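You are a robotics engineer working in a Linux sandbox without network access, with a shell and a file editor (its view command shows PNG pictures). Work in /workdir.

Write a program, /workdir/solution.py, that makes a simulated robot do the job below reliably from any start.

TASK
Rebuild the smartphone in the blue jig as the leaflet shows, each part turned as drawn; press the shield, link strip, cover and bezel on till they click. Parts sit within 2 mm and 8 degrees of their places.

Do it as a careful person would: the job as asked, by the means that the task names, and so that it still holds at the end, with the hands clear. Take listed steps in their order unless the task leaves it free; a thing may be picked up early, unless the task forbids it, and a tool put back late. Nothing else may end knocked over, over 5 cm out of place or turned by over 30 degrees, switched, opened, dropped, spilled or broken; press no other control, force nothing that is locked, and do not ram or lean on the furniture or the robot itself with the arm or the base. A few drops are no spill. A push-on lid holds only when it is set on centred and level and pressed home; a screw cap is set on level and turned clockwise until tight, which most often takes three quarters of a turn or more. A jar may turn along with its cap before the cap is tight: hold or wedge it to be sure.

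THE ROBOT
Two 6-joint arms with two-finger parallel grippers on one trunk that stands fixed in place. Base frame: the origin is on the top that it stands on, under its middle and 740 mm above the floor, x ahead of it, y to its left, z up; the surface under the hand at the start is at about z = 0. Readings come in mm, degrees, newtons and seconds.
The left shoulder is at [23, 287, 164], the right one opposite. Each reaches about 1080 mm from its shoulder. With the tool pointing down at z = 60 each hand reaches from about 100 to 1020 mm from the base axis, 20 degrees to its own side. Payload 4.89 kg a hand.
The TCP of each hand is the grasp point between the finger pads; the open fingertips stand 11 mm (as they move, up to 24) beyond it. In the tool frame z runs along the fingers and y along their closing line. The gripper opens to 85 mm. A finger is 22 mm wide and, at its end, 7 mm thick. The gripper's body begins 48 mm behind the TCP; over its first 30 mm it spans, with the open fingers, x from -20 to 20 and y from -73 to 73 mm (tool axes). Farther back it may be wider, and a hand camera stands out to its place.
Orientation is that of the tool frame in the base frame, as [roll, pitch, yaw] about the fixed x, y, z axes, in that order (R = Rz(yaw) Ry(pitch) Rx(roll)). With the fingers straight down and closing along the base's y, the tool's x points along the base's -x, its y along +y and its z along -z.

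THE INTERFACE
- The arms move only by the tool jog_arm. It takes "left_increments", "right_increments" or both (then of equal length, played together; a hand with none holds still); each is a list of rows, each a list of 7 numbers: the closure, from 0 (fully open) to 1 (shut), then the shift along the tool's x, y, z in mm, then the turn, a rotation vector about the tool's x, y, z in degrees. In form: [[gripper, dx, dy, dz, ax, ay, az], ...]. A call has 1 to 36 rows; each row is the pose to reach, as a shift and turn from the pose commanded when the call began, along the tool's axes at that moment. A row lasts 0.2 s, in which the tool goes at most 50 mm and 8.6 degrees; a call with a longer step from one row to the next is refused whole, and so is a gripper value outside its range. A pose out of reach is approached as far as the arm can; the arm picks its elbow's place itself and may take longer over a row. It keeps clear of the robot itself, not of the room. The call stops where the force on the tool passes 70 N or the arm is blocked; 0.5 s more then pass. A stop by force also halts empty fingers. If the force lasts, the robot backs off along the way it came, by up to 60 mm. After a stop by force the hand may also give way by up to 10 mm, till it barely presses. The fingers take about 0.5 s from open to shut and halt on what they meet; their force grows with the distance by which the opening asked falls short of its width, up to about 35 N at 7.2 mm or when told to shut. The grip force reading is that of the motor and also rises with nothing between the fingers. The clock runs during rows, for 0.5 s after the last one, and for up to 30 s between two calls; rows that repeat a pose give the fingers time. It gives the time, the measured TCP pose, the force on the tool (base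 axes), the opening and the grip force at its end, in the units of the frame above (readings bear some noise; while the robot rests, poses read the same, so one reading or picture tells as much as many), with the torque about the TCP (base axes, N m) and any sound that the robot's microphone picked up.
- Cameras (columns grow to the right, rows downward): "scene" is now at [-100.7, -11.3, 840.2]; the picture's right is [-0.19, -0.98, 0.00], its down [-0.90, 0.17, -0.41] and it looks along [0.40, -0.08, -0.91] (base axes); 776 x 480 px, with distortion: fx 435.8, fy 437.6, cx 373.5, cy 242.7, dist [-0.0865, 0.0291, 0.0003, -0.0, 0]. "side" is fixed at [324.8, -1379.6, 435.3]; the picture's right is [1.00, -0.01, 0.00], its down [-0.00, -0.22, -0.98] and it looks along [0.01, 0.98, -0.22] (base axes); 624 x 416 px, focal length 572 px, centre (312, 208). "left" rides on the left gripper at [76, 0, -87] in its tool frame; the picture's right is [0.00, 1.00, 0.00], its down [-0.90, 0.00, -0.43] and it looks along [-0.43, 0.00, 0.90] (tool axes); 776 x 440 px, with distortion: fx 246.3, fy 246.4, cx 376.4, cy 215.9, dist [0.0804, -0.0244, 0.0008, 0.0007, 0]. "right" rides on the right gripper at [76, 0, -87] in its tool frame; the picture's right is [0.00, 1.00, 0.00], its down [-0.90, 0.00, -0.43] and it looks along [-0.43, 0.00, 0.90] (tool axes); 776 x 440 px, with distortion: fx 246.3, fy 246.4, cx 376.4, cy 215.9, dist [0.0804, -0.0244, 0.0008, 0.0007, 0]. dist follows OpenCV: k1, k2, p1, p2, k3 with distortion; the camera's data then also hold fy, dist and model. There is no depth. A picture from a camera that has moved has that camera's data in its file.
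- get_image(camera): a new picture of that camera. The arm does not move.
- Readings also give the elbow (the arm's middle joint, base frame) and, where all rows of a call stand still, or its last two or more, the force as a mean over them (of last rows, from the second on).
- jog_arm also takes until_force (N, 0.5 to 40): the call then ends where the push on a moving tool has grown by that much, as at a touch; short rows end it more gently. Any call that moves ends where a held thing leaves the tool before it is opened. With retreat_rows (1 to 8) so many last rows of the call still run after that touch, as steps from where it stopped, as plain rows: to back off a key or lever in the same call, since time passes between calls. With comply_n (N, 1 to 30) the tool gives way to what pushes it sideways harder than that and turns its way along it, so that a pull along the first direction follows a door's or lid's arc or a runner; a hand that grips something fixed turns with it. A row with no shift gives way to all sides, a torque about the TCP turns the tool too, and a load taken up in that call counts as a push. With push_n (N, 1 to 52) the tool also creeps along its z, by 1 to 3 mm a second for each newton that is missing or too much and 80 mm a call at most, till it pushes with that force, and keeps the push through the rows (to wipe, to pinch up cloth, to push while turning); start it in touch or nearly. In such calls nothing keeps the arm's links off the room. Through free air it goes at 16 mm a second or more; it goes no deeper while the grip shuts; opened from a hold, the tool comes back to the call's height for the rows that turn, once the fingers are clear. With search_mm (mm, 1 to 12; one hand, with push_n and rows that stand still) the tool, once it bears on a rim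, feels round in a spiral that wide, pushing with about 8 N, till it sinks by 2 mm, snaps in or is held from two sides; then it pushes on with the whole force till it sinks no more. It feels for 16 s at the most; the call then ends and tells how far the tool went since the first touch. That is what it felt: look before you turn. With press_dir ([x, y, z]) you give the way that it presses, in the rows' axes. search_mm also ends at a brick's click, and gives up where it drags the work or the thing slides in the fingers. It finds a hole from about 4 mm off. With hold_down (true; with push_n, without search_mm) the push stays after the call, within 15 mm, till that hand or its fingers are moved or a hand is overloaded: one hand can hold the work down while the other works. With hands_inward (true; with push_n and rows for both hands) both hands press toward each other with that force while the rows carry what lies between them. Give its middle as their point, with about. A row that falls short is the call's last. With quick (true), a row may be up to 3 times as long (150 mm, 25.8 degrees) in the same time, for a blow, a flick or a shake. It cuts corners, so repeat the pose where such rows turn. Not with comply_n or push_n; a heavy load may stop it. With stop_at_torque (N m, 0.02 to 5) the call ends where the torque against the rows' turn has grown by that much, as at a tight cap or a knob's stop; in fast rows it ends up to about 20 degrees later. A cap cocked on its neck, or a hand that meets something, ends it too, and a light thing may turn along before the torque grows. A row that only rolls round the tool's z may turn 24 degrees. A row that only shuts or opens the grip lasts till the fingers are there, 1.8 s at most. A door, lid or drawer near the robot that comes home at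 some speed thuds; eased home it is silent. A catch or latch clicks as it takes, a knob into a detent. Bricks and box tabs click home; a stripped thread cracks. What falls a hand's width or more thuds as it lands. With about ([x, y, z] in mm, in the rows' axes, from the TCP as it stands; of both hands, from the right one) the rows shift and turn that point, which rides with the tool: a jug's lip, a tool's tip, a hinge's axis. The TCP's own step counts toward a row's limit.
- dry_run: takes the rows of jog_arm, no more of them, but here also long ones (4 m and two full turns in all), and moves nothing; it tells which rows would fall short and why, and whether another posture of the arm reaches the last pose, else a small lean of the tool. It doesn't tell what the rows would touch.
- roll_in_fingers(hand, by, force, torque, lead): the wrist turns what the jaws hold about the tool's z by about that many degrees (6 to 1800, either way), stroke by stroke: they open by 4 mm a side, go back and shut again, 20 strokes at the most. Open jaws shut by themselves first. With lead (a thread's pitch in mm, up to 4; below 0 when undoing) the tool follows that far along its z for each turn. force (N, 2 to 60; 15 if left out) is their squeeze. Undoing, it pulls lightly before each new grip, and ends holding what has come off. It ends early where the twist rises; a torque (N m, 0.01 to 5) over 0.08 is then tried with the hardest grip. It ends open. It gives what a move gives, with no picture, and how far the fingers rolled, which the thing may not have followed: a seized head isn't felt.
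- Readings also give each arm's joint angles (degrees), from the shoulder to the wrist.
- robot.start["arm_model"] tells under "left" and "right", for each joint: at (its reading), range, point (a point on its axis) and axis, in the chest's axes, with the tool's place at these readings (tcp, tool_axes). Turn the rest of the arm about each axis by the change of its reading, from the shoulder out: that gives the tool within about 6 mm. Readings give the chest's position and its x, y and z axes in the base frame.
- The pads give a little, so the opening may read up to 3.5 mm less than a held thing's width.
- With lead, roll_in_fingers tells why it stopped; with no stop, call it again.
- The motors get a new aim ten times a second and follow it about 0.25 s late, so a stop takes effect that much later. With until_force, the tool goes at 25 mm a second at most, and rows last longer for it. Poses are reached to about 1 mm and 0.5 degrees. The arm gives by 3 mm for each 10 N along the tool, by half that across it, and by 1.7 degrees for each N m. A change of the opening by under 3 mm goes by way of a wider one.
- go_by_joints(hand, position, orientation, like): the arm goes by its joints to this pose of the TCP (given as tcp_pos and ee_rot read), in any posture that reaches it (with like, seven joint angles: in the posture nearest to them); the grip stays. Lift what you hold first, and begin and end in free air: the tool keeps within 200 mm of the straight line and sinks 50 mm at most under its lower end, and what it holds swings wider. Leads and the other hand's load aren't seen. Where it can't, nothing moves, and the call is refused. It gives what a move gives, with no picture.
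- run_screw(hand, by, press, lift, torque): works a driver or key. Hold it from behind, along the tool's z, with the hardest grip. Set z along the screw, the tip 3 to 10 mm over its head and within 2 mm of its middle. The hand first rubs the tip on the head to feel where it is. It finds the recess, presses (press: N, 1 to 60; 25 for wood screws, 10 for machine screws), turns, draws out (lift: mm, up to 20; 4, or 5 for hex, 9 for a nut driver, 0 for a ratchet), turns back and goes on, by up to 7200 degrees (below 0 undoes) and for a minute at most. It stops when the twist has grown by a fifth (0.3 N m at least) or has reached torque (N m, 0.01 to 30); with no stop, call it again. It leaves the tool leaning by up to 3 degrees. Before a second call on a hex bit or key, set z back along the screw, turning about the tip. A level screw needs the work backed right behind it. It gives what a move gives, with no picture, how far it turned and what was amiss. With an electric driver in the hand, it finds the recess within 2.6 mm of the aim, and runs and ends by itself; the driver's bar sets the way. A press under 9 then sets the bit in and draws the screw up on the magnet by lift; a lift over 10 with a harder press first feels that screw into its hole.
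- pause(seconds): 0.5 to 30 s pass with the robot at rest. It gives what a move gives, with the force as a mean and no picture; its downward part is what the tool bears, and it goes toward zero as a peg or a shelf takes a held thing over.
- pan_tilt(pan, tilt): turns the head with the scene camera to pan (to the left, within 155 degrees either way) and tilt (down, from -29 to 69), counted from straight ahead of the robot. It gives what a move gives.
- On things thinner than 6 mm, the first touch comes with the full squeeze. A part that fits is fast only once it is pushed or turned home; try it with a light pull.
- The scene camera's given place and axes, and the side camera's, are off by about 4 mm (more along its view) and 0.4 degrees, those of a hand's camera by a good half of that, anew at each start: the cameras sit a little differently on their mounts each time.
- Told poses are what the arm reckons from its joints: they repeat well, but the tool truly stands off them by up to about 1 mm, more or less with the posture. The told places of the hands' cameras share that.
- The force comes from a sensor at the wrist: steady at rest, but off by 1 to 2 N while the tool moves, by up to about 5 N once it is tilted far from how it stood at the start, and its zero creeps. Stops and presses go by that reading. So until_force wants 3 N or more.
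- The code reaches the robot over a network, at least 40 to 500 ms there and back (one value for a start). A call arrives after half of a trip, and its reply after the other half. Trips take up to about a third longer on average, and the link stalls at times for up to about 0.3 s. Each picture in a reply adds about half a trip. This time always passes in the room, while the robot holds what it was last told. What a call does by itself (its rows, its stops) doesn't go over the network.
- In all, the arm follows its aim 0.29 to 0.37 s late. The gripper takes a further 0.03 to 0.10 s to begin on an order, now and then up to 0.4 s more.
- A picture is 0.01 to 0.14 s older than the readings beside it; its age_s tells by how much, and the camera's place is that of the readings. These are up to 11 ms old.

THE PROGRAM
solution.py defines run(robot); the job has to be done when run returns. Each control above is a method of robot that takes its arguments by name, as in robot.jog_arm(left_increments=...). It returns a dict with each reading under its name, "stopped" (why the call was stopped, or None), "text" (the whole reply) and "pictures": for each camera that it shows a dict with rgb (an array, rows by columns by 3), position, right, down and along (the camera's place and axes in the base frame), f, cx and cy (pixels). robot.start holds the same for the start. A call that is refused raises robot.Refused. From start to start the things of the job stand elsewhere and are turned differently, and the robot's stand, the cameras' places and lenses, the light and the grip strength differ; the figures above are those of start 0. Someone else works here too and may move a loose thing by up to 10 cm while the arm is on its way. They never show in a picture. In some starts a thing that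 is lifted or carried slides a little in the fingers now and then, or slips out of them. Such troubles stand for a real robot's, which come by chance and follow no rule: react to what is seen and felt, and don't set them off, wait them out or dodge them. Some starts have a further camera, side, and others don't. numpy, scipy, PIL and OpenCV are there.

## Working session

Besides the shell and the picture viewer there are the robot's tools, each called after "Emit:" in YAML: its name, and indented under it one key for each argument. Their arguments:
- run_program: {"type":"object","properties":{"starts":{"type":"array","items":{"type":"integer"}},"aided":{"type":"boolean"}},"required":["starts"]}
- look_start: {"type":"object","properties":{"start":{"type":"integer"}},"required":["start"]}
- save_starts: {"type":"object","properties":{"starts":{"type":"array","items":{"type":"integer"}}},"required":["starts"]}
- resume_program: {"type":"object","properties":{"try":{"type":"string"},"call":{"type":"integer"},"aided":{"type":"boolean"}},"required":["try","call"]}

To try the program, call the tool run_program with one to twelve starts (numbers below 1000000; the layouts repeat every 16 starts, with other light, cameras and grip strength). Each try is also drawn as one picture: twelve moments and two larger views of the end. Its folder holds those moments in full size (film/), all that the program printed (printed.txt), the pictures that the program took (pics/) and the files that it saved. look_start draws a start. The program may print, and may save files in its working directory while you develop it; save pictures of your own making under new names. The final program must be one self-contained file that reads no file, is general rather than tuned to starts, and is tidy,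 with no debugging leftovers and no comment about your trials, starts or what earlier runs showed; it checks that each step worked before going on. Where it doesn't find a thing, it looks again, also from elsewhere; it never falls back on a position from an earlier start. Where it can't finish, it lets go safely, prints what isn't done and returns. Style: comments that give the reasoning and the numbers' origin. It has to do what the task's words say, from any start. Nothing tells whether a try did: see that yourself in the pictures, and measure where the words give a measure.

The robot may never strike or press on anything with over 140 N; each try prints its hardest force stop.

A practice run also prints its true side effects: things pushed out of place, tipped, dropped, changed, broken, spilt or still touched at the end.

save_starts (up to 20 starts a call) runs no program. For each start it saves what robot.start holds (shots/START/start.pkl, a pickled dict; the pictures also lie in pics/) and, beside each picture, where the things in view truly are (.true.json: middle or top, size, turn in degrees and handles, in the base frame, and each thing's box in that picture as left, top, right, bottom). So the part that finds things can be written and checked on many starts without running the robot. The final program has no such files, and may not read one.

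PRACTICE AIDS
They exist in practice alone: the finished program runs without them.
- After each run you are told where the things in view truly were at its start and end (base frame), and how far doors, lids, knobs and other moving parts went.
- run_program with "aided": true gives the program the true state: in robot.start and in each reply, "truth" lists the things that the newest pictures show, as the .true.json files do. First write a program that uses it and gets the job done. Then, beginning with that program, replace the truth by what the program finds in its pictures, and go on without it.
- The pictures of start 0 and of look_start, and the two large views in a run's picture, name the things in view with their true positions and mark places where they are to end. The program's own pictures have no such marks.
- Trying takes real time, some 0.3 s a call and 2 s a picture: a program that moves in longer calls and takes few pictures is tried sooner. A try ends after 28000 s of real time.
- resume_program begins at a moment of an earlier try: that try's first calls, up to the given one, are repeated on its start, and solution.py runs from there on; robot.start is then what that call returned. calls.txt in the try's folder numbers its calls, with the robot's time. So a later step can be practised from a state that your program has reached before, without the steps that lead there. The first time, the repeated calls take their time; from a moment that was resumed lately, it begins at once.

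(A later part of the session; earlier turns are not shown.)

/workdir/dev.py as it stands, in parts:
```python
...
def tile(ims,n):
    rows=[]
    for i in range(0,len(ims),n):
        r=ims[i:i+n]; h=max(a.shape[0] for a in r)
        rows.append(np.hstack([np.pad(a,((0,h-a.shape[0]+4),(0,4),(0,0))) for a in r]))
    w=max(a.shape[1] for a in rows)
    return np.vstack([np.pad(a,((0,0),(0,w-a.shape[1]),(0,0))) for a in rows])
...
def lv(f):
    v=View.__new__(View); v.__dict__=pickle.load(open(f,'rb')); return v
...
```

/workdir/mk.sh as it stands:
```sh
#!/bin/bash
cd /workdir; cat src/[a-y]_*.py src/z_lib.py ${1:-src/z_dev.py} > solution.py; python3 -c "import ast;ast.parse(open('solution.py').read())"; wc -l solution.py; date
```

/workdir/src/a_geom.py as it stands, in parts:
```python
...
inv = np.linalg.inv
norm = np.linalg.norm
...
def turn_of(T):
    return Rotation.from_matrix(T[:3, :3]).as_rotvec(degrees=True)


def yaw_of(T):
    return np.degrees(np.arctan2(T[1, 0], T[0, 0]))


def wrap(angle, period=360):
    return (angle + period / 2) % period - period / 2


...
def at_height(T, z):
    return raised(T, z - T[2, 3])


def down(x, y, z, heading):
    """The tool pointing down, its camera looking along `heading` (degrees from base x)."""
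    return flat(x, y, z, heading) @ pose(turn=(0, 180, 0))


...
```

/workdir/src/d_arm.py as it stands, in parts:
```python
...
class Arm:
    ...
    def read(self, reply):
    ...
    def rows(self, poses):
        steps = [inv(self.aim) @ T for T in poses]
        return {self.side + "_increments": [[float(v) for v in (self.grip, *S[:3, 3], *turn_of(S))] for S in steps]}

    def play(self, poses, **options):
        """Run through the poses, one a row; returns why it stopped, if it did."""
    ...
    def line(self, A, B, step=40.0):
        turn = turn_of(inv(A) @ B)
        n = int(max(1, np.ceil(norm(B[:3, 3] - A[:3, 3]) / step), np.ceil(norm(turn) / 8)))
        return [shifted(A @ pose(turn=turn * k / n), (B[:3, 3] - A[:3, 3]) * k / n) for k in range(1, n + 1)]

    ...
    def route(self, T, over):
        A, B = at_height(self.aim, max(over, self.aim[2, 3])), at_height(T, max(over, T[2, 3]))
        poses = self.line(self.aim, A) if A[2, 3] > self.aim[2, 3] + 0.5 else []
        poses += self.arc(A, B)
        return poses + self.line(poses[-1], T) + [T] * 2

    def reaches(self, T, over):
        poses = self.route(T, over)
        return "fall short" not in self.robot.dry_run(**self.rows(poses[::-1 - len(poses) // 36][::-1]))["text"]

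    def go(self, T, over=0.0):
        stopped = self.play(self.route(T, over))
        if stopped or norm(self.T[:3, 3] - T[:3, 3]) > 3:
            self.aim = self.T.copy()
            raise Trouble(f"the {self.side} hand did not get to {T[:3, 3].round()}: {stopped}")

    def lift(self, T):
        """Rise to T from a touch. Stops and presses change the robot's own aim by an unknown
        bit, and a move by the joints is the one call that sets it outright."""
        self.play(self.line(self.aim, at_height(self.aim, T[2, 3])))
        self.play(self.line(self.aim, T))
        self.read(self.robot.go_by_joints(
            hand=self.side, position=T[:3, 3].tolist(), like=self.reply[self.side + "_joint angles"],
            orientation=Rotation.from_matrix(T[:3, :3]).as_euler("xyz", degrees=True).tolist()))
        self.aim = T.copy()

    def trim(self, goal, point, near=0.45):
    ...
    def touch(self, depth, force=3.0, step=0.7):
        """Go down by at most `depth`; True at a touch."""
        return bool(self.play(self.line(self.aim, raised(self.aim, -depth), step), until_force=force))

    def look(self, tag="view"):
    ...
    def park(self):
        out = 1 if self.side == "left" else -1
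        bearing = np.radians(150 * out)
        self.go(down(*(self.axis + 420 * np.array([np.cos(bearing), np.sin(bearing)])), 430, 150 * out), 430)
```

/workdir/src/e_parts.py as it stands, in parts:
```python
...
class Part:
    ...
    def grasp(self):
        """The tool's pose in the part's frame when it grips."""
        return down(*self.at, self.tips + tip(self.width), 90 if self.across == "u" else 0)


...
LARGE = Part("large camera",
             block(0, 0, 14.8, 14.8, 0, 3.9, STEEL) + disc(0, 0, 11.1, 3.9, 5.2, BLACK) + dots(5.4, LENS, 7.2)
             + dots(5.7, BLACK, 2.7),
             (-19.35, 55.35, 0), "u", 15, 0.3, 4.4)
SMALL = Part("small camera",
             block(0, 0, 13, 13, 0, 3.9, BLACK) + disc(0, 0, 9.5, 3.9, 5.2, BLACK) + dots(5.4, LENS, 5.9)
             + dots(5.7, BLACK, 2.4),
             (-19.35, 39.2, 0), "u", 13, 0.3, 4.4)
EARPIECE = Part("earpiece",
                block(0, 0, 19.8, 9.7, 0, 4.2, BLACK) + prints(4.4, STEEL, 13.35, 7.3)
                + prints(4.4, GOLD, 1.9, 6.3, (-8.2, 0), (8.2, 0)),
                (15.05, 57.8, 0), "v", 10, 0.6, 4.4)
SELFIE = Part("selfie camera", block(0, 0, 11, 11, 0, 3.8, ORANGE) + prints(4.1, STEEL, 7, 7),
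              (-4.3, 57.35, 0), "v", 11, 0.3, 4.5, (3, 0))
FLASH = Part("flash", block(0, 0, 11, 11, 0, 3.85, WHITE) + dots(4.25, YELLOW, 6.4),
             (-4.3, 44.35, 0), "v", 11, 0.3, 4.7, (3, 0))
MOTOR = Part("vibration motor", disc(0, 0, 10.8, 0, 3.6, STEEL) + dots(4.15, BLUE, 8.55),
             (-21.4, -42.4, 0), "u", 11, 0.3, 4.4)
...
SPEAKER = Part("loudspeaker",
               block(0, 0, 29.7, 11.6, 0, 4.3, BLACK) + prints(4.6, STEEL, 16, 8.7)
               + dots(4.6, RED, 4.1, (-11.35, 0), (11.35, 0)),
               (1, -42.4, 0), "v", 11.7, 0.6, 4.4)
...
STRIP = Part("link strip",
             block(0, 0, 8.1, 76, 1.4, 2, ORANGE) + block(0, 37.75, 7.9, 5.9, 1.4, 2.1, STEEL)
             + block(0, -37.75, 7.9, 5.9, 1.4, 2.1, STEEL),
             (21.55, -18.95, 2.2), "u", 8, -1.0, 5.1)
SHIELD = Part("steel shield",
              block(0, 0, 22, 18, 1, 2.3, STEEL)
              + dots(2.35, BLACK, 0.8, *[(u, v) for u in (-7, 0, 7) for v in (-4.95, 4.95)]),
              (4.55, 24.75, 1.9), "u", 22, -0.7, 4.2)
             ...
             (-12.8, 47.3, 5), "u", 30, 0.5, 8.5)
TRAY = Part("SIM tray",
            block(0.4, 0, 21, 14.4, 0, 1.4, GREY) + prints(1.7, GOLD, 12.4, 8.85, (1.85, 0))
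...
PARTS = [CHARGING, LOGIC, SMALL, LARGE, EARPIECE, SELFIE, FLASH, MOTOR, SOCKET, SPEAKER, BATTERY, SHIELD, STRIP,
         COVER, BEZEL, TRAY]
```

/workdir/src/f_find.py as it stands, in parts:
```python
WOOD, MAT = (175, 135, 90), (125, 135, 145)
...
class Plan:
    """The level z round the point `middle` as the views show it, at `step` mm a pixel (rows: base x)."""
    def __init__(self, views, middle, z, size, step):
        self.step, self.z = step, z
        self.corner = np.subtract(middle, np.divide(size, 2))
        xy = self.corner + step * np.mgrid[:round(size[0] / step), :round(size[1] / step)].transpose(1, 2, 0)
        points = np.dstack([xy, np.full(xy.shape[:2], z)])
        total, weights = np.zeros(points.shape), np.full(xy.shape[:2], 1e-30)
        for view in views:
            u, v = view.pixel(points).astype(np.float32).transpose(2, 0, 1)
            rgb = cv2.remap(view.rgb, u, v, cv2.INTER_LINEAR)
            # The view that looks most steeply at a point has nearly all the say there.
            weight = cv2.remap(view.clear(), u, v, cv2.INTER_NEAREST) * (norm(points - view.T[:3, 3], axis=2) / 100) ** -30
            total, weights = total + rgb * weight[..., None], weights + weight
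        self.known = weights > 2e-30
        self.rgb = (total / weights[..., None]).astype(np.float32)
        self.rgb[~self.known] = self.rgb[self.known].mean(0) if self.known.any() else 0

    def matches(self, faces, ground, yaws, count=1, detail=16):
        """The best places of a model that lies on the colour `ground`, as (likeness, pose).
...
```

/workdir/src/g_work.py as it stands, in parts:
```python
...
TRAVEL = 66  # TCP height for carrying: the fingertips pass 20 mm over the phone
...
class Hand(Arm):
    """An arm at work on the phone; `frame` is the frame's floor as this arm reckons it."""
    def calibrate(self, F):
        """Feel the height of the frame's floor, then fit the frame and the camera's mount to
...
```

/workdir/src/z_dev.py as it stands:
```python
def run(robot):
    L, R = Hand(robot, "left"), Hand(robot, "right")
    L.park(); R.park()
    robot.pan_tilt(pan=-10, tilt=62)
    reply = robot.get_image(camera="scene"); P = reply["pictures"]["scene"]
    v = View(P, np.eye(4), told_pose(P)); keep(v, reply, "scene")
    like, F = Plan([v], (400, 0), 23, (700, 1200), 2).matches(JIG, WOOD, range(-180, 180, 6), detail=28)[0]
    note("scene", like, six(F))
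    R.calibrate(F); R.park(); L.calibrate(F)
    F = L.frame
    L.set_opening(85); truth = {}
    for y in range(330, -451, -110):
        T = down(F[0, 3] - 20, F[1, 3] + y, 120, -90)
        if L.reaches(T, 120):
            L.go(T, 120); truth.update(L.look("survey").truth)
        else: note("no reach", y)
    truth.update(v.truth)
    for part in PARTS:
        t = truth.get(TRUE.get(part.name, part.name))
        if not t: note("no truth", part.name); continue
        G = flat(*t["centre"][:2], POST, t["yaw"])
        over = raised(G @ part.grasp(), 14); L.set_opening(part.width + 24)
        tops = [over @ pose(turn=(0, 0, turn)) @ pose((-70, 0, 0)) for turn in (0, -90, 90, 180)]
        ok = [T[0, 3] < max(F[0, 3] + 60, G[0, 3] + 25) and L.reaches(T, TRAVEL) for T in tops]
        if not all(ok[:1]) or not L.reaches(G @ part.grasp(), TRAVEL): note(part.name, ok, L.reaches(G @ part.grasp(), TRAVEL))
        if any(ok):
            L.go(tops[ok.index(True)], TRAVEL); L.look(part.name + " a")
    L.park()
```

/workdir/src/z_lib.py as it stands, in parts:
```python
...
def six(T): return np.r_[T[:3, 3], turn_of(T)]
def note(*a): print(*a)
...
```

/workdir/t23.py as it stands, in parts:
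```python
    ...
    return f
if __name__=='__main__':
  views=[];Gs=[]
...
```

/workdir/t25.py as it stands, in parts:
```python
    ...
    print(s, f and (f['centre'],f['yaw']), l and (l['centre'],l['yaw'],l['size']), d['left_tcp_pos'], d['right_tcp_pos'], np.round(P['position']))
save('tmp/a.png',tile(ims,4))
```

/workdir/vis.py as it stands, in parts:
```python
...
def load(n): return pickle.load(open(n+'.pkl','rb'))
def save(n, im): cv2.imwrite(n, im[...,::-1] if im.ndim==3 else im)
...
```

View /workdir/runs/021_start100/film.png

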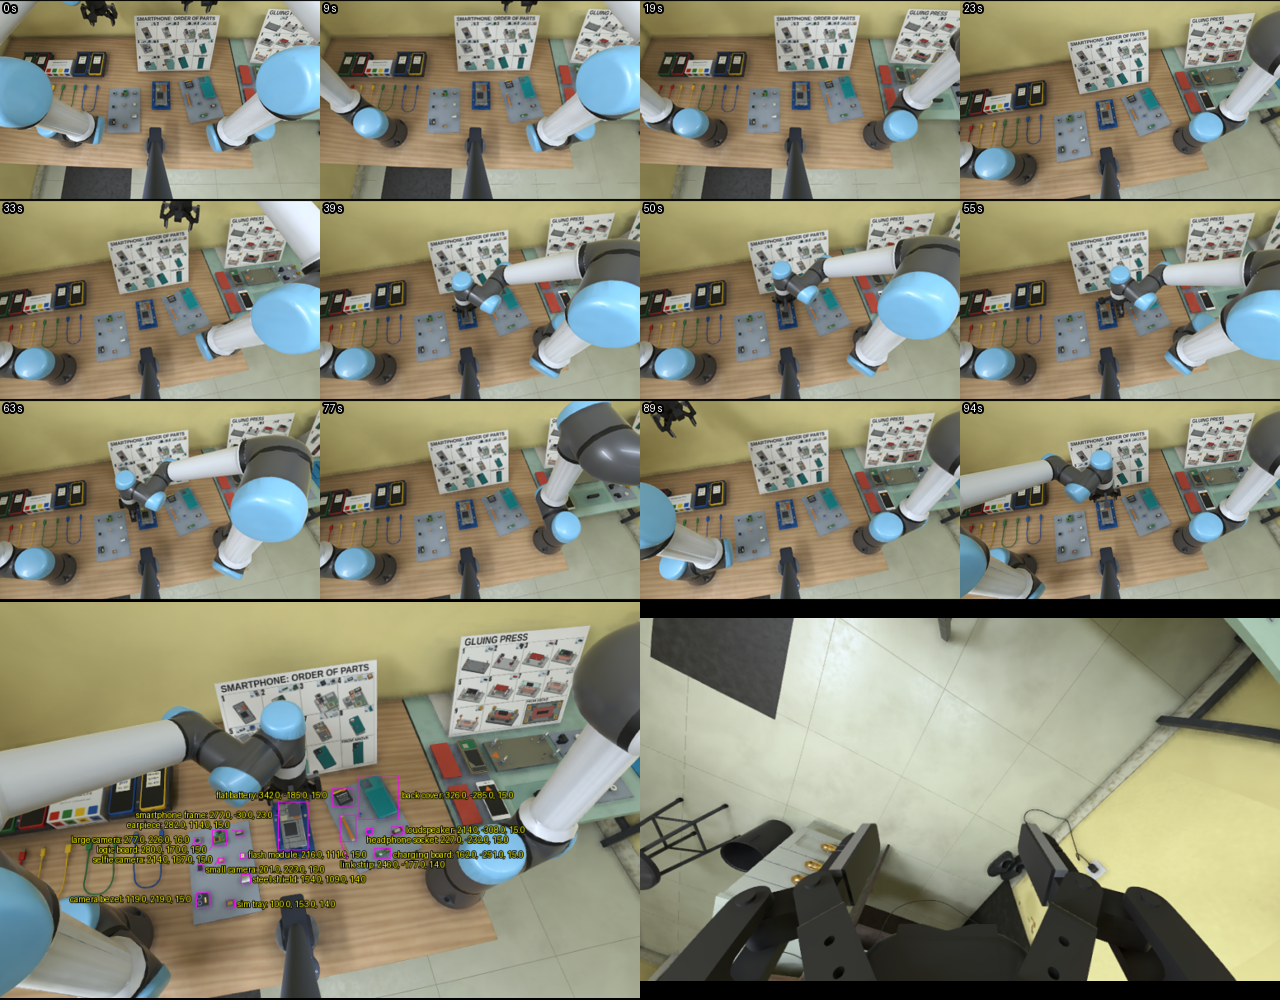

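```bash
cd /workdir && cat runs/021_start100/calls.txt | tr '\n' ';'; echo; head -36 runs/021_start101/calls.txt | tr '\n' ';'; echo;  head -36 runs/021_start102/calls.txt | tr '\n' ';'; python3 -c "
import pickle;d=pickle.load(open('shots/0/start.pkl','rb'));m=d['arm_model']['left']
print(m)"
```

```text
1 8.8 s jog_arm;2 10.9 s jog_arm;3 18.8 s jog_arm;4 21.9 s jog_arm;5 23.1 s pan_tilt;6 23.2 s get_image;7 32.7 s jog_arm;8 36.5 s jog_arm;9 36.5 s get_image;10 38.6 s jog_arm;11 42.8 s jog_arm;12 43.7 s jog_arm;13 44.6 s jog_arm;14 45.5 s go_by_joints;15 47.5 s jog_arm;16 47.5 s get_image;17 49.5 s jog_arm;18 49.6 s get_image;19 51.6 s jog_arm;20 51.7 s get_image;21 55.5 s jog_arm;22 55.5 s get_image;23 57.3 s jog_arm;24 57.4 s get_image;25 63.4 s jog_arm;26 63.4 s get_image;27 65.2 s jog_arm;28 65.3 s get_image;29 76.9 s jog_arm;30 81.2 s jog_arm;31 89.1 s jog_arm;32 94.0 s jog_arm;
1 8.1 s jog_arm;2 11.4 s jog_arm;3 19.6 s jog_arm;4 21.3 s jog_arm;5 22.6 s pan_tilt;6 22.8 s get_image;7 32.6 s jog_arm;8 36.5 s jog_arm;9 36.8 s get_image;10 39.3 s jog_arm;11 43.9 s jog_arm;12 45.0 s jog_arm;13 46.1 s jog_arm;14 47.2 s go_by_joints;15 49.3 s jog_arm;16 49.6 s get_image;17 51.8 s jog_arm;18 52.0 s get_image;19 54.3 s jog_arm;20 54.5 s get_image;21 58.5 s jog_arm;22 58.8 s get_image;23 60.8 s jog_arm;24 61.0 s get_image;25 67.3 s jog_arm;26 67.5 s get_image;27 69.6 s jog_arm;28 69.8 s get_image;29 81.9 s jog_arm;30 86.6 s jog_arm;31 94.8 s jog_arm;32 99.9 s jog_arm;33 100.1 s get_image;34 102.6 s jog_arm;35 106.5 s jog_arm;36 107.6 s jog_arm;
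1 8.0 s jog_arm;2 11.3 s jog_arm;3 19.3 s jog_arm;4 22.2 s jog_arm;5 23.3 s pan_tilt;6 23.4 s get_image;7 33.0 s jog_arm;8 36.4 s jog_arm;9 36.4 s get_image;10 38.5 s jog_arm;11 42.6 s jog_arm;12 43.6 s jog_arm;13 44.5 s jog_arm;14 45.5 s go_by_joints;15 47.4 s jog_arm;16 47.5 s get_image;17 49.5 s jog_arm;18 49.5 s get_image;19 51.5 s jog_arm;20 51.5 s get_image;21 55.3 s jog_arm;22 55.4 s get_image;23 57.2 s jog_arm;24 57.2 s get_image;25 63.2 s jog_arm;26 63.3 s get_image;27 65.1 s jog_arm;28 65.1 s get_image;29 76.9 s jog_arm;30 80.8 s jog_arm;31 88.7 s jog_arm;32 94.7 s jog_arm;33 94.7 s get_image;34 96.8 s jog_arm;35 100.9 s jog_arm;36 101.8 s jog_arm;{'at': [15.44, 6.12, 0.0, 88.52, 94.66, 89.98, 15.48], 'range': [[-170.0, 170.0], [-95.0, 112.0], [0.0, 0.0], [2.0, 164.0], [-66.0, 273.0], [-170.0, 170.0], [-175.0, 175.0]], 'point': [[60.0, 420.0, 0.0], [23.3, 287.0, 0.0], [23.3, 287.0, 0.0], [101.8, 401.2, 422.6], [478.4, 297.2, 390.9], [444.6, 174.8, 390.9], [541.1, 148.1, 291.0]], 'axis': [[0.0, 0.0, -1.0], [0.2662, 0.9639, 0.0], [0.0, 0.0, 0.0], [0.2662, 0.9639, 0.0], [-0.2662, -0.9639, 0.0], [0.9639, -0.2662, 0.0004], [-0.0003, 0.0004, 1.0]], 'slides': [False, False, False, False, False, False, False], 'tcp': [541.1, 148.1, 148.9], 'tool_axes': [[-1.0, -0.0008, -0.0003], [-0.0008, 1.0, -0.0004], [0.0003, -0.0004, -1.0]]}
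```

```bash
cd /workdir && cat > tmp/z_t.py <<'E'


def run(robot):
    L = Hand.__new__(Hand); L.robot, L.side, L.axis, L.heard, L.grip = robot, "left", np.array([60., 420.]), [], 0
    L.read(robot.start); b = np.radians(150)
    L.aim = down(*(L.axis + 420 * np.array([np.cos(b), np.sin(b)])), 430, 150)
    print(six(inv(L.aim) @ L.T))
    T = down(297, -31, 133, 0); poses = L.route(T, 400); print(len(poses))
    for k in (0, 36):
        L.play(poses[k:k + 36]); print(six(inv(L.aim) @ L.T), [l for l in L.reply["text"].splitlines() if not l.startswith(("right", "chest", "head"))])
    L.play([L.aim] * 3); print(six(inv(L.aim) @ L.T))
E
./mk.sh tmp/z_t.py
```

```text
721 solution.py
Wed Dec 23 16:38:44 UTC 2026
```

Emit:
resume_program:
  try: "021_start100"
  call: 30

```text
start 100: the program ran to its end; ended at 96 s after 3 calls; force stops 0; side effects: none; picture: runs/022_start100/film.png
truly, at the start (base frame, mm): large camera middle [277.0, 226.0, 16.0], turned -83.0 degrees; small camera middle [201.0, 223.0, 16.0], turned -87.0 degrees; selfie camera middle [214.0, 167.0, 15.0], turned -83.0 degrees; flash module middle [216.0, 111.0, 15.0], turned -92.0 degrees; earpiece middle [282.0, 114.0, 15.0], turned -87.0 degrees; loudspeaker middle [214.0, -308.0, 15.0], turned -75.0 degrees; headphone socket middle [227.0, -232.0, 15.0], turned -81.0 degrees; flat battery middle [342.0, -185.0, 15.0], turned -75.0 degrees; charging board middle [162.0, -251.0, 15.0], turned -78.0 degrees; logic board middle [280.0, 170.0, 15.0], turned -84.0 degrees; sim tray middle [100.0, 153.0, 14.0], turned -88.0 degrees; steel shield middle [154.0, 109.0, 14.0], turned -88.0 degrees; link strip middle [246.0, -177.0, 14.0], turned -78.0 degrees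; back cover middle [326.0, -285.0, 15.0], turned -78.0 degrees; camera bezel middle [119.0, 219.0, 15.0], turned -88.0 degrees; smartphone leaflet middle [530.0, -102.0, 133.0], turned -88.0 degrees
truly, at the end (base frame, mm): large camera middle [277.0, 226.0, 16.0], turned -83.0 degrees; small camera middle [201.0, 223.0, 16.0], turned -87.0 degrees; selfie camera middle [214.0, 167.0, 15.0], turned -83.0 degrees; flash module middle [216.0, 111.0, 15.0], turned -92.0 degrees; earpiece middle [282.0, 114.0, 15.0], turned -87.0 degrees; loudspeaker middle [214.0, -308.0, 15.0], turned -75.0 degrees; headphone socket middle [227.0, -232.0, 15.0], turned -81.0 degrees; flat battery middle [342.0, -185.0, 15.0], turned -75.0 degrees; charging board middle [162.0, -251.0, 15.0], turned -78.0 degrees; logic board middle [280.0, 170.0, 15.0], turned -84.0 degrees; sim tray middle [100.0, 153.0, 14.0], turned -88.0 degrees; steel shield middle [154.0, 109.0, 14.0], turned -88.0 degrees; link strip middle [246.0, -177.0, 14.0], turned -78.0 degrees; back cover middle [326.0, -285.0, 15.0], turned -78.0 degrees; camera bezel middle [119.0, 219.0, 15.0], turned -88.0 degrees; smartphone frame middle [277.0, -30.0, 23.0], turned -90.0 degrees
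[0.52 0.04 0.3  0.   0.   0.2 ]
57
[ 2.69 -2.79 -0.7  -0.3  -0.    0.2 ] ['t: 89.2', 'left_tcp_pos: [540.4, 338.2, 408.2]', 'left_ee_rot: [179.7, 0.0, -142.7]', 'left_force: [-0.6, 0.6, 0.5]', 'left_torque: [-0.11, -0.09, -0.01]', 'left_width: 85.3', 'left_gripper_force: 0.1', 'left_joint angles: [-6.2, -2.4, 0.0, 83.3, 80.8, 90.2, 31.2]', 'left_elbow: [43.1, 411.0, 588.9]', "left joints allow a turn about the tool's z of: [200.0, -140.0]"]
[ 1.7 -2.6 -0.4  0.  -0.1  0.1] ['t: 94.2', 'left_tcp_pos: [295.3, -33.6, 133.4]', 'left_ee_rot: [180.0, 0.1, 179.9]', 'left_force: [-0.1, -0.1, 0.8]', 'left_mean force: [0.03, -0.33, 0.18]', 'left_torque: [0.0, -0.02, 0.0]', 'left_width: 85.3', 'left_gripper_force: 0.0', 'left_joint angles: [47.4, 8.3, 0.0, 114.0, 122.3, 90.0, 47.3]', 'left_elbow: [95.9, 370.0, 585.0]', "left joints allow a turn about the tool's z of: [220.0, -120.0]"]
[ 1.7 -2.6 -0.5  0.  -0.1  0.1]
```

```bash
cd /workdir && cat > t27.py <<'E'
from dev import *
import sys
TRUE = {"flash": "flash module", "battery": "flat battery", "SIM tray": "sim tray"}
SYM={SMALL:90,LARGE:90,SELFIE:90,FLASH:90,MOTOR:1,EARPIECE:180,SPEAKER:180,STRIP:180,SHIELD:180}
def yaws(p):
    per=SYM.get(p,360); r=norm(p.hi[:2]); st=np.clip(np.degrees(2*max(1,int(np.sqrt((p.hi-p.lo)[:2].prod())/16))/r),4,15)
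    return np.arange(0,per,per/np.ceil(per/st))
if __name__=='__main__':
  ims=[]
  for r in sys.argv[1:]:
    V=[lv(f) for f in sorted(glob.glob(f'runs/{r}/*survey.pkl'))]; tr={}
    for f in glob.glob(f'runs/{r}/*.pkl'): tr.update(lv(f).truth)
    fr=tr['smartphone frame']['centre']; t=time.time()
    P=Plan(V,(fr[0]-30,fr[1]-30),17,(480,900),1); ims.append(cv2.resize(P.rgb[::-1,::-1].astype(np.uint8),None,fx=1,fy=1)); print(r,'plan',round(time.time()-t,1))
    for p in PARTS:
        t=time.time(); m=P.matches(p.faces,MAT,yaws(p),3); T=tr.get(TRUE.get(p.name,p.name))
        def who(G):
            d={n:norm(np.subtract(x['centre'][:2],G[:2,3])) for n,x in tr.items()}; n=min(d,key=d.get); return n[:9] if d[n]<15 else str(G[:2,3].round())
        e=(m[0][1][:2,3]-T['centre'][:2]).round(1) if T else None
        print(f'  {p.name:17s}',e,T and round(wrap(yaw_of(m[0][1])-T['yaw'],SYM.get(p,360))),' '.join(f'{a:.2f} {who(G)};' for a,G in m),round(time.time()-t,1))
  save('tmp/a.png',tile(ims,2))
E
python3 t27.py 021_start101 021_start102 021_start104 021_start106 021_start107
```

```text
Traceback (most recent call last):
  File "/workdir/t27.py", line 13, in <module>
    fr=tr['smartphone frame']['centre']; t=time.time()
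       ~~^^^^^^^^^^^^^^^^^^^^
KeyError: 'smartphone frame'
```

View /workdir/tmp/a.png

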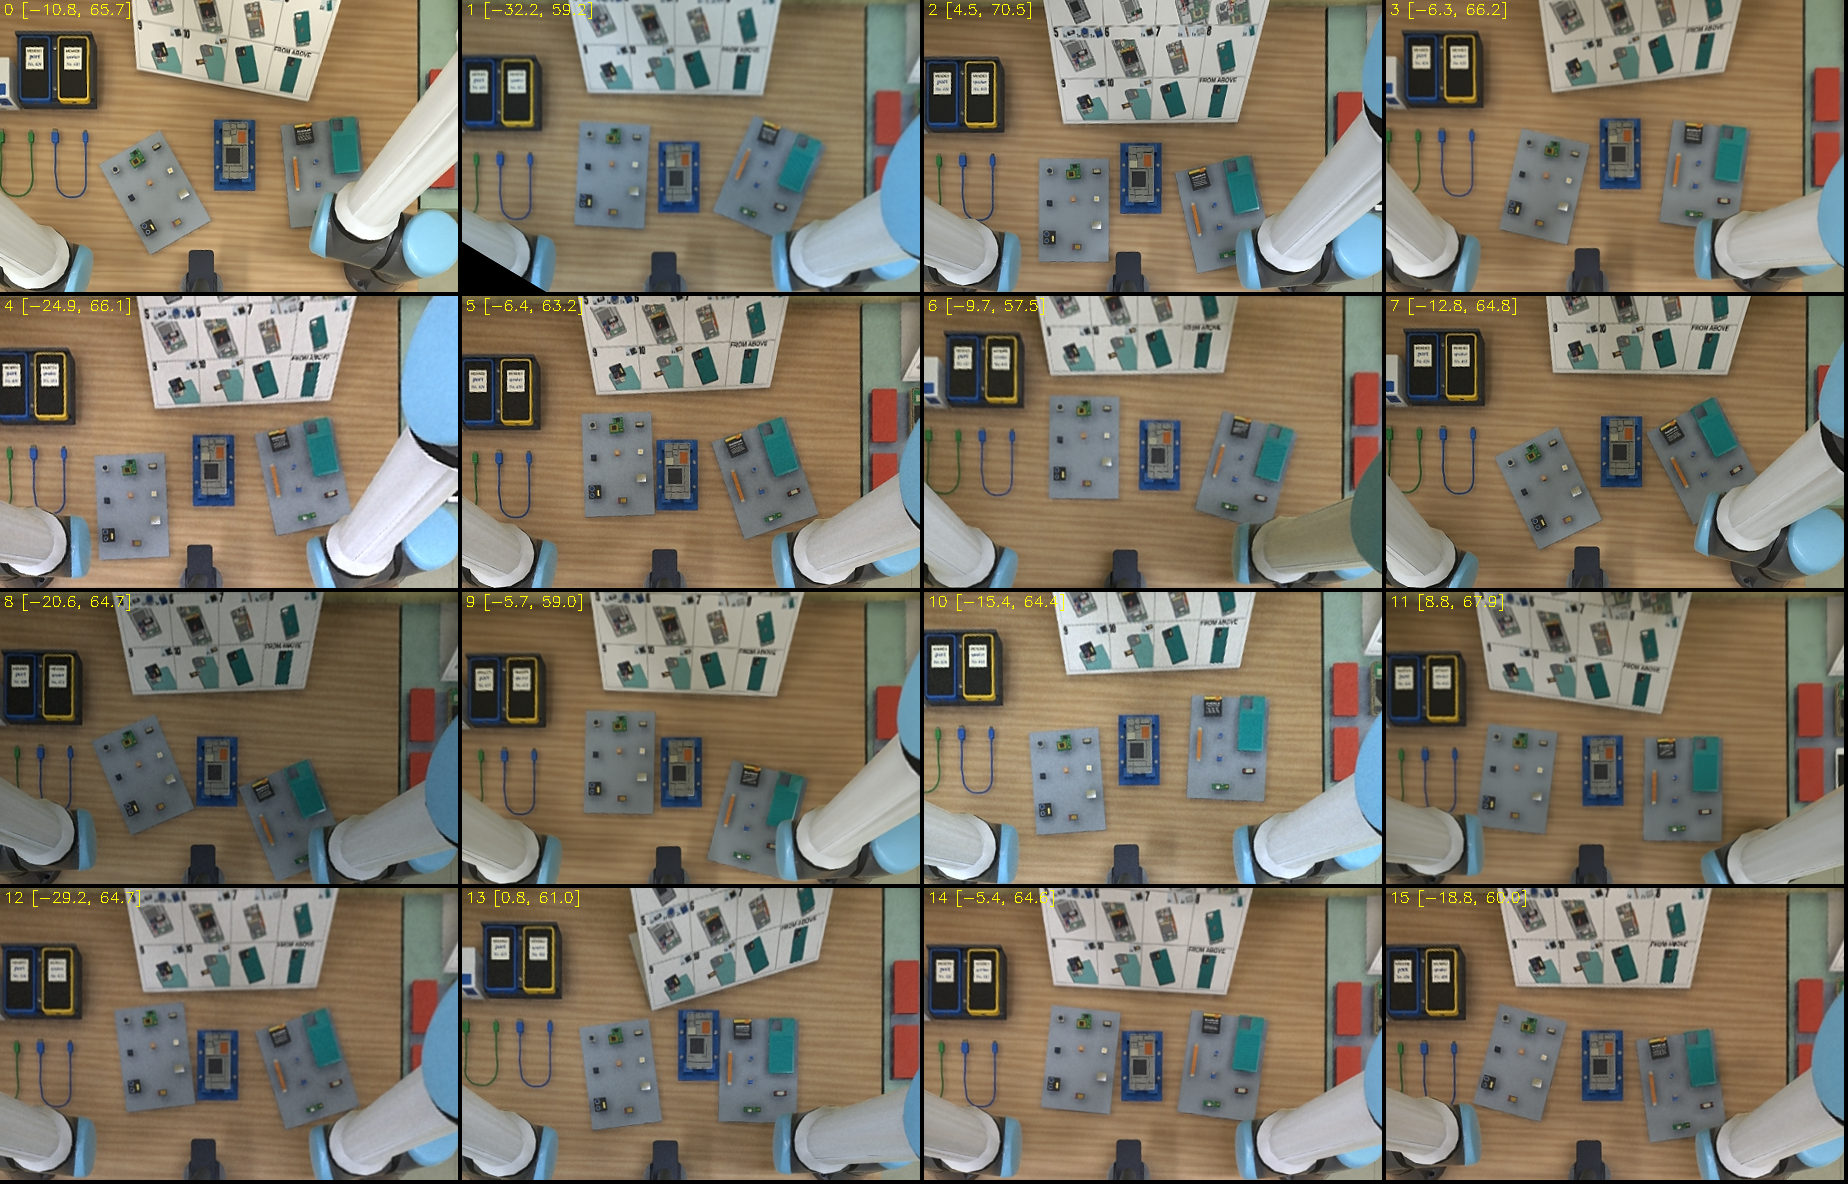

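```bash
cd /workdir && sed -i "s/fr=tr\['smartphone frame'\]\['centre'\];/fr=V[0].tool[:2,3]+(20,-330);/" t27.py && python3 t27.py 021_start101 021_start102 021_start104 021_start106 021_start107
```

```text
021_start101 plan 0.5
  charging board    [ 47.3 362.7] 71 0.42 sim tray; 0.40 loudspeak; 0.39 [225.   5.]; 9.2
  logic board       [-1.2  0.2] 3 0.64 logic boa; 0.53 [266. -28.]; 0.43 small cam; 1.8
  small camera      [-0.7  0.7] -2 0.66 small cam; 0.61 [230.   5.]; 0.59 [ 205. -484.]; 1.0
  large camera      [ 0.3 -0.3] -6 0.80 large cam; 0.60 logic boa; 0.54 [ 179. -463.]; 1.1
  earpiece          [-0.7 -0.3] -3 0.67 earpiece; 0.58 [ 355. -154.]; 0.54 [486. 379.]; 2.2
  selfie camera     [-0.7 -0.3] 6 0.69 selfie ca; 0.39 [180. 389.]; 0.38 [302. -47.]; 1.0
  flash             [-0.7 -0.3] 2 0.85 flash mod; 0.50 [400. 318.]; 0.49 [486. 358.]; 1.0
  vibration motor   [ 0.3 -0.3] 0 0.64 vibration; 0.53 logic boa; 0.48 camera be; 0.2
  headphone socket  [-0.7 -0.3] -5 0.63 headphone; 0.58 [319. 328.]; 0.58 [353.  -8.]; 3.7
  loudspeaker       [-0.7 -0.3] -1 0.62 loudspeak; 0.52 sim tray; 0.52 steel shi; 4.2
  battery           [ 0.8 -0.8] 3 0.62 flat batt; 0.59 [  14. -468.]; 0.57 [422. 328.]; 2.6
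  steel shield      [133.3 266.7] -6 0.67 [398. 323.]; 0.58 steel shi; 0.56 [301. -13.]; 3.3
  link strip        [-0.7 -0.3] -1 0.80 link stri; 0.40 [191.  -8.]; 0.40 [ 357. -160.]; 6.7
  back cover        [1.3 3.7] 1 0.62 back cove; 0.57 [ 84. 387.]; 0.51 [ 9. 27.]; 0.4
  camera bezel      [ 0.3 -0.3] 1 0.62 camera be; 0.49 [263. -25.]; 0.47 earpiece; 11.4
  SIM tray          [112.3  14.7] 4 0.58 selfie ca; 0.55 [ 267. -166.]; 0.51 [ 224. -181.]; 6.9
021_start102 plan 0.4
  charging board    [ 58.5 345.7] 106 0.41 sim tray; 0.40 [ 360. -115.]; 0.40 loudspeak; 10.1
  logic board       [-1.   1.2] -4 0.62 logic boa; 0.56 smartphon; 0.45 [533.  -3.]; 1.8
  small camera      [ 179.5 -232.3] -45 0.79 [536. -72.]; 0.69 [ 536. -163.]; 0.68 small cam; 1.0
  large camera      [-0.5  0.7] -4 0.70 large cam; 0.68 [536. -71.]; 0.62 [ 536. -183.]; 1.2
  earpiece          [-1.5  1.7] -1 0.67 earpiece; 0.56 [474. 330.]; 0.56 [ 412. -266.]; 2.3
  selfie camera     [-1.5  1.7] 8 0.71 selfie ca; 0.40 [ 406. -289.]; 0.39 [448. 269.]; 0.9
  flash             [-1.5  1.7] -9 0.82 flash mod; 0.53 [ 406. -289.]; 0.50 [448. 269.]; 0.9
  vibration motor   [-0.5  0.7] 0 0.64 vibration; 0.57 logic boa; 0.55 camera be; 0.1
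  headphone socket  [135.5 201.7] 16 0.61 [402. -59.]; 0.59 narrow bl; 0.57 [402. -50.]; 3.5
  loudspeaker       [-0.5  0.7] -1 0.63 loudspeak; 0.55 earpiece; 0.51 [536. 274.]; 3.7
  battery           [145.  401.2] 102 0.60 [535. 127.]; 0.58 flat batt; 0.58 [469. 285.]; 2.9
  steel shield      [-1.5  0.7] 4 0.69 steel shi; 0.64 [448. 275.]; 0.58 [350. -62.]; 3.9
  link strip        [-0.5  0.7] 2 0.78 link stri; 0.41 [522. 330.]; 0.41 [ 410. -273.]; 7.0
  back cover        [-1.5  1.7] -4 0.67 back cove; 0.61 [ 58. 338.]; 0.50 [64. 28.]; 0.4
  camera bezel      [  43.5 -234.3] 177 0.49 smartphon; 0.48 earpiece; 0.47 [268. 145.]; 10.6
  SIM tray          [114.5  10.7] -77 0.62 selfie ca; 0.55 [ 332. -226.]; 0.52 [ 288. -214.]; 6.5
021_start104 plan 0.3
  charging board    [249.  172.9] 67 0.44 [311. -67.]; 0.43 charging ; 0.43 sim tray; 10.9
  logic board       [-0.5 -1.6] 0 0.73 logic boa; 0.53 smartphon; 0.52 charging ; 1.8
  small camera      [ 230.  -291.1] -34 0.75 [486. -84.]; 0.72 small cam; 0.66 [ 486. -175.]; 1.0
  large camera      [ 0.  -0.1] 2 0.85 large cam; 0.64 headphone; 0.62 [ 486. -174.]; 1.1
  earpiece          [ 0.  -0.1] -4 0.73 earpiece; 0.60 [ 240. -124.]; 0.55 camera be; 2.1
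  selfie camera     [ 0.  -0.1] -2 0.84 selfie ca; 0.41 [ 249. -146.]; 0.40 [181. 389.]; 0.8
  flash             [ 0.  -0.1] 7 0.90 flash mod; 0.53 [ 249. -146.]; 0.51 [  7. 389.]; 0.9
  vibration motor   [-53.  -21.1] 0 0.62 headphone; 0.59 vibration; 0.55 logic boa; 0.2
  headphone socket  [-1.  -0.1] -9 0.71 headphone; 0.65 narrow bl; 0.60 [354. -49.]; 3.5
  loudspeaker       [ 0.  -0.1] -4 0.62 loudspeak; 0.51 sim tray; 0.51 earpiece; 3.9
  battery           [258.5 224.4] -116 0.65 [486.  82.]; 0.61 [486. 116.]; 0.60 flat batt; 2.7
  steel shield      [ 0.  -0.1] 4 0.66 steel shi; 0.63 [399. 324.]; 0.61 [303. -10.]; 3.4
  link strip        [ 2.  -0.1] 0 0.79 link stri; 0.45 [ 245. -135.]; 0.41 [   7. -221.]; 5.9
  back cover        [-1.  -0.1] 5 0.62 back cove; 0.55 [ 84. 387.]; 0.54 [ 9. 12.]; 0.3
  camera bezel      [ 1.  -0.1] 0 0.63 camera be; 0.52 earpiece; 0.50 smartphon; 9.8
  SIM tray          [102.   51.9] -167 0.59 selfie ca; 0.55 [ 250. -147.]; 0.52 [ 112. -160.]; 6.0
021_start106 plan 0.4
  charging board    [ -4.8 313.1] 34 0.43 steel shi; 0.42 loudspeak; 0.42 flash mod; 9.9
  logic board       [-0.3 -0.4] 1 0.79 logic boa; 0.52 [316. -29.]; 0.48 sim tray; 1.7
  small camera      [  20.2 -195.9] -4 0.58 [280.   5.]; 0.57 [303. -34.]; 0.57 [303. -17.]; 0.9
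  large camera      [0.2 0.1] -8 0.70 large cam; 0.52 logic boa; 0.51 [  96. -377.]; 1.0
  earpiece          [ 0.2 -0.9] -5 0.74 earpiece; 0.55 camera be; 0.54 [473. 379.]; 2.1
  selfie camera     [0.2 0.1] 4 0.61 selfie ca; 0.49 sim tray; 0.38 [449. 318.]; 0.8
  flash             [-0.8  0.1] 0 0.84 flash mod; 0.67 sim tray; 0.49 [536. 358.]; 0.8
  vibration motor   [ 0.2 -0.9] 0 0.72 vibration; 0.53 logic boa; 0.52 camera be; 0.1
  headphone socket  [-0.8 -0.9] 4 0.75 headphone; 0.64 [374. 331.]; 0.60 [404. -52.]; 3.2
  loudspeaker       [-0.8  0.1] 0 0.70 loudspeak; 0.58 earpiece; 0.51 steel shi; 3.5
  battery           [111.7 155.6] -90 0.68 [536. -51.]; 0.64 flat batt; 0.59 [64.  5.]; 2.6
  steel shield      [0.2 0.1] 0 0.66 steel shi; 0.64 [448. 324.]; 0.58 [353. -11.]; 3.6
  link strip        [0.2 0.1] 1 0.75 link stri; 0.40 [451. 345.]; 0.39 [536. 379.]; 6.5
  back cover        [2.2 1.1] -1 0.68 back cove; 0.52 [ 74. 387.]; 0.49 [64.  7.]; 0.3
  camera bezel      [0.2 0.1] -1 0.59 camera be; 0.50 sim tray; 0.49 [318. -25.]; 10.0
  SIM tray          [1.2 0.1] 2 0.72 sim tray; 0.53 [ 311. -173.]; 0.51 [ 356. -176.]; 6.2
021_start107 plan 0.4
  charging board    [-1.  -0.1] 5 0.51 charging ; 0.42 loudspeak; 0.41 [311. -67.]; 9.6
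  logic board       [-0.5 -1.6] -6 0.75 logic boa; 0.54 smartphon; 0.51 charging ; 1.7
  small camera      [ 0.  -0.1] -4 0.87 small cam; 0.61 [230.   5.]; 0.60 [  97. -379.]; 0.9
  large camera      [ 1.  -0.1] 3 0.86 large cam; 0.57 logic boa; 0.53 [  98. -377.]; 1.0
  earpiece          [ 0.  -0.1] -4 0.77 earpiece; 0.60 [ 342. -170.]; 0.56 camera be; 2.1
  selfie camera     [ 0.  -0.1] 3 0.83 selfie ca; 0.47 sim tray; 0.40 [181. 389.]; 0.9
  flash             [ 0.  -1.1] -1 0.89 flash mod; 0.66 sim tray; 0.51 [ 342. -195.]; 0.8
  vibration motor   [-1.   0.9] 0 0.66 vibration; 0.52 headphone; 0.52 logic boa; 0.1
  headphone socket  [123.  531.9] 1 0.64 narrow bl; 0.63 headphone; 0.61 [353. -11.]; 3.3
  loudspeaker       [-1.  -0.1] -2 0.70 loudspeak; 0.49 steel shi; 0.48 [433. -18.]; 3.8
  battery           [140.5 160.4] 101 0.66 [464. -22.]; 0.65 flat batt; 0.61 [  14. -462.]; 2.8
  steel shield      [-1.  -0.1] 3 0.71 steel shi; 0.66 [399. 324.]; 0.58 [301. -13.]; 3.2
  link strip        [ 0.  -0.1] -1 0.86 link stri; 0.44 [ 342. -190.]; 0.39 [402. 345.]; 5.7
  back cover        [-1.   1.9] -3 0.61 back cove; 0.58 [ 84. 387.]; 0.55 [ 9. 17.]; 0.3
  camera bezel      [ 135.  -128.1] 97 0.52 earpiece; 0.52 smartphon; 0.49 sim tray; 10.0
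  SIM tray          [ 1.  -0.1] 5 0.67 sim tray; 0.56 [ 256. -153.]; 0.54 [ 208. -152.]; 6.3
```

```bash
cd /workdir && python3 -c "
import cv2
a=cv2.imread('tmp/a.png'); cv2.imwrite('tmp/b.png',a[:968])"
```

```text
(no output)
```

View /workdir/tmp/b.png

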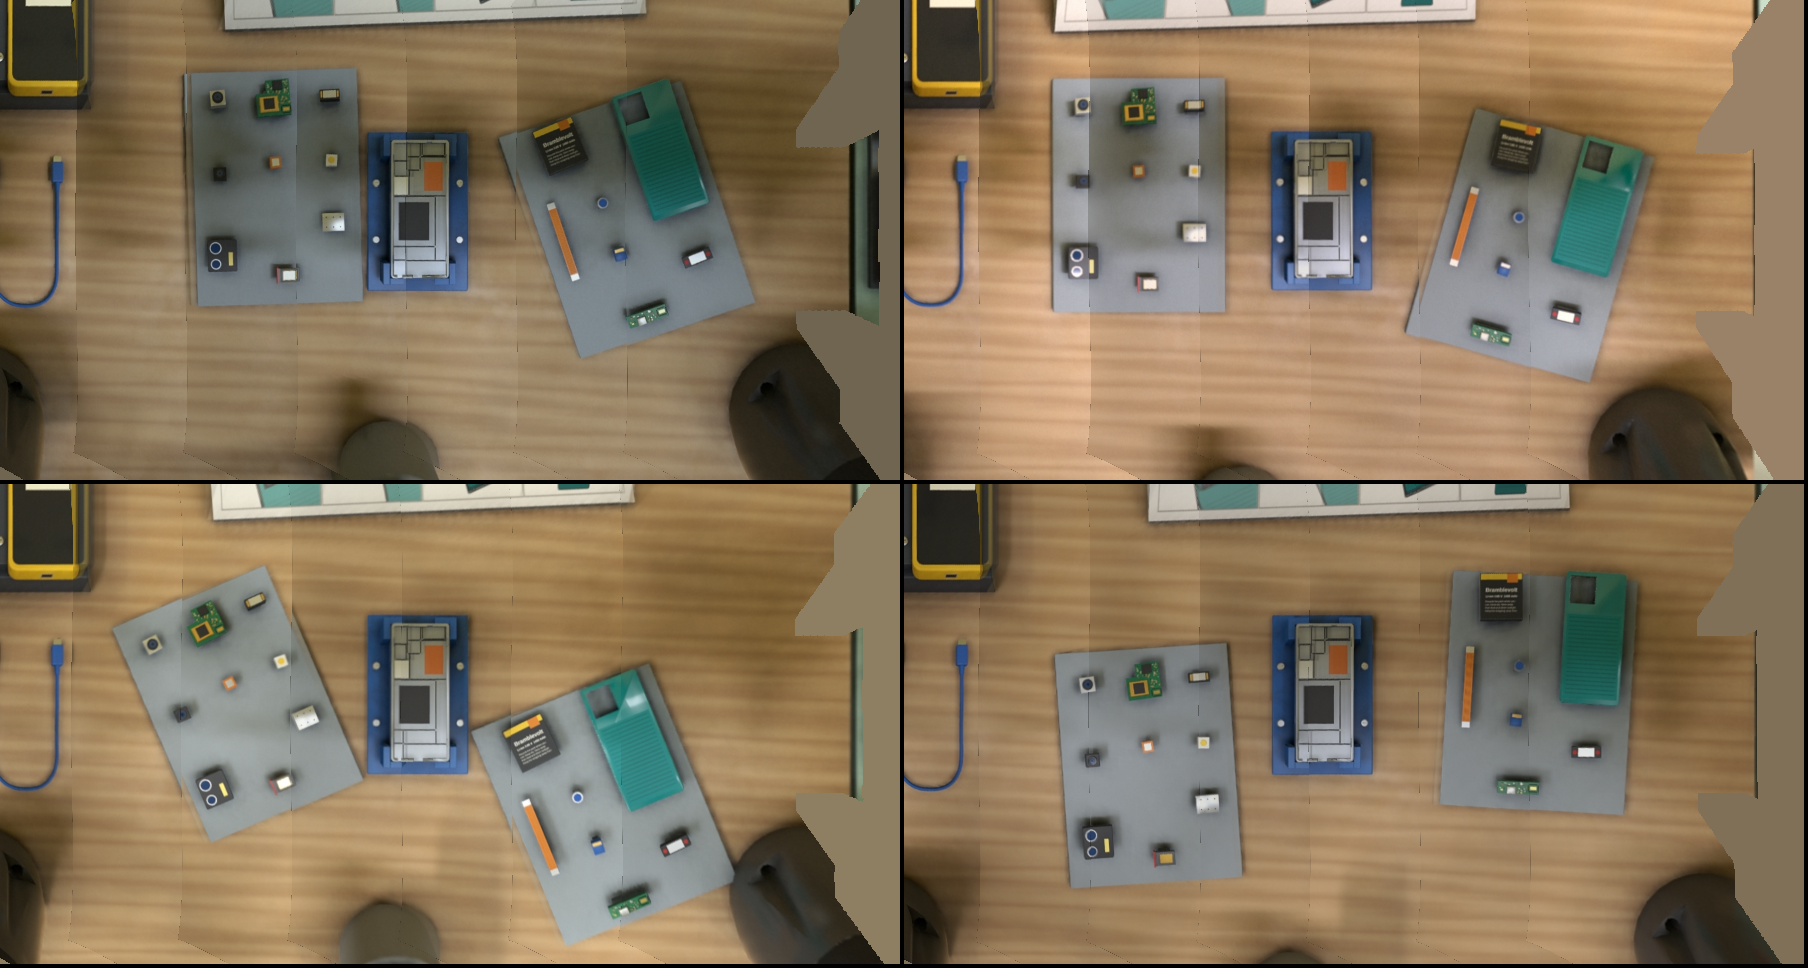

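```bash
cd /workdir && python3 - <<'E'
s=open('src/d_arm.py').read()
s=s.replace('''        steps = [inv(self.aim) @ T for T in poses]
        return {self.side + "_increments": [[float(v) for v in (self.grip, *S[:3, 3], *turn_of(S))] for S in steps]}
''','''        rows, last = [], np.zeros(3)
        for S in inv(self.aim) @ np.array(poses):
            turn = turn_of(S)
            if norm(turn - last) > 270:  # past half a turn the rotation vector would jump to its far end
                turn *= 1 - 360 / norm(turn)
            rows.append([float(v) for v in (self.grip, *S[:3, 3], *turn)])
            last = turn
        return {self.side + "_increments": rows}
''')
s=s.replace('''        stopped = self.play(self.route(T, over))
        if stopped or norm''','''        stopped = self.play(self.route(T, over))
        if not stopped and 1.5 < norm(self.T[:3, 3] - T[:3, 3]) < 10:
            note("   DRIFT", self.T[:3, 3] - T[:3, 3])
            self.settle(T)
        if stopped or norm''')
s=s.replace('''    def lift(self, T):
        """Rise to T from a touch. Stops and presses change the robot's own aim by an unknown
        bit, and a move by the joints is the one call that sets it outright."""
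        self.play(self.line(self.aim, at_height(self.aim, T[2, 3])))
        self.play(self.line(self.aim, T))
        self.read(''','''    def lift(self, T):
        """Rise to T from a touch."""
        above = at_height(self.aim, T[2, 3])
        self.play(self.line(self.aim, above) + self.line(above, T))
        self.settle(T)

    def settle(self, T):
        """Rows count from the robot's own aim, which is not told and which stops and presses
        change by a bit. A move by the joints is the one call that sets it outright."""
        self.read(''')
open('src/d_arm.py','w').write(s)
s=open('src/f_find.py').read()
s=s.replace("cv2.INTER_LINEAR)","cv2.INTER_LINEAR, borderMode=cv2.BORDER_REPLICATE)")
open('src/f_find.py','w').write(s)
s=open('src/z_dev.py').read()
s=s.replace("    L.park(); R.park()\n","    L.settle(L.T); R.settle(R.T); L.park(); R.park()\n").replace('''    R.calibrate(F); R.park(); L.calibrate(F)''','''    L.calibrate(F)''').replace("range(330, -451, -110)","range(300, -381, -85)")
s=s.replace("if not all(ok[:1]) or not L.reaches(G @ part.grasp(), TRAVEL): note(part.name, ok, L.reaches(G @ part.grasp(), TRAVEL))","if not any(ok) or not L.reaches(G @ part.grasp(), TRAVEL): note(part.name, np.array(ok), L.reaches(G @ part.grasp(), TRAVEL))").replace("L.look(part.name + \" a\")\n    L.park()","L.look(part.name + \" a\")")
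open('src/z_dev.py','w').write(s)
E
./mk.sh
```

```text
752 solution.py
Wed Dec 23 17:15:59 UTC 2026
```

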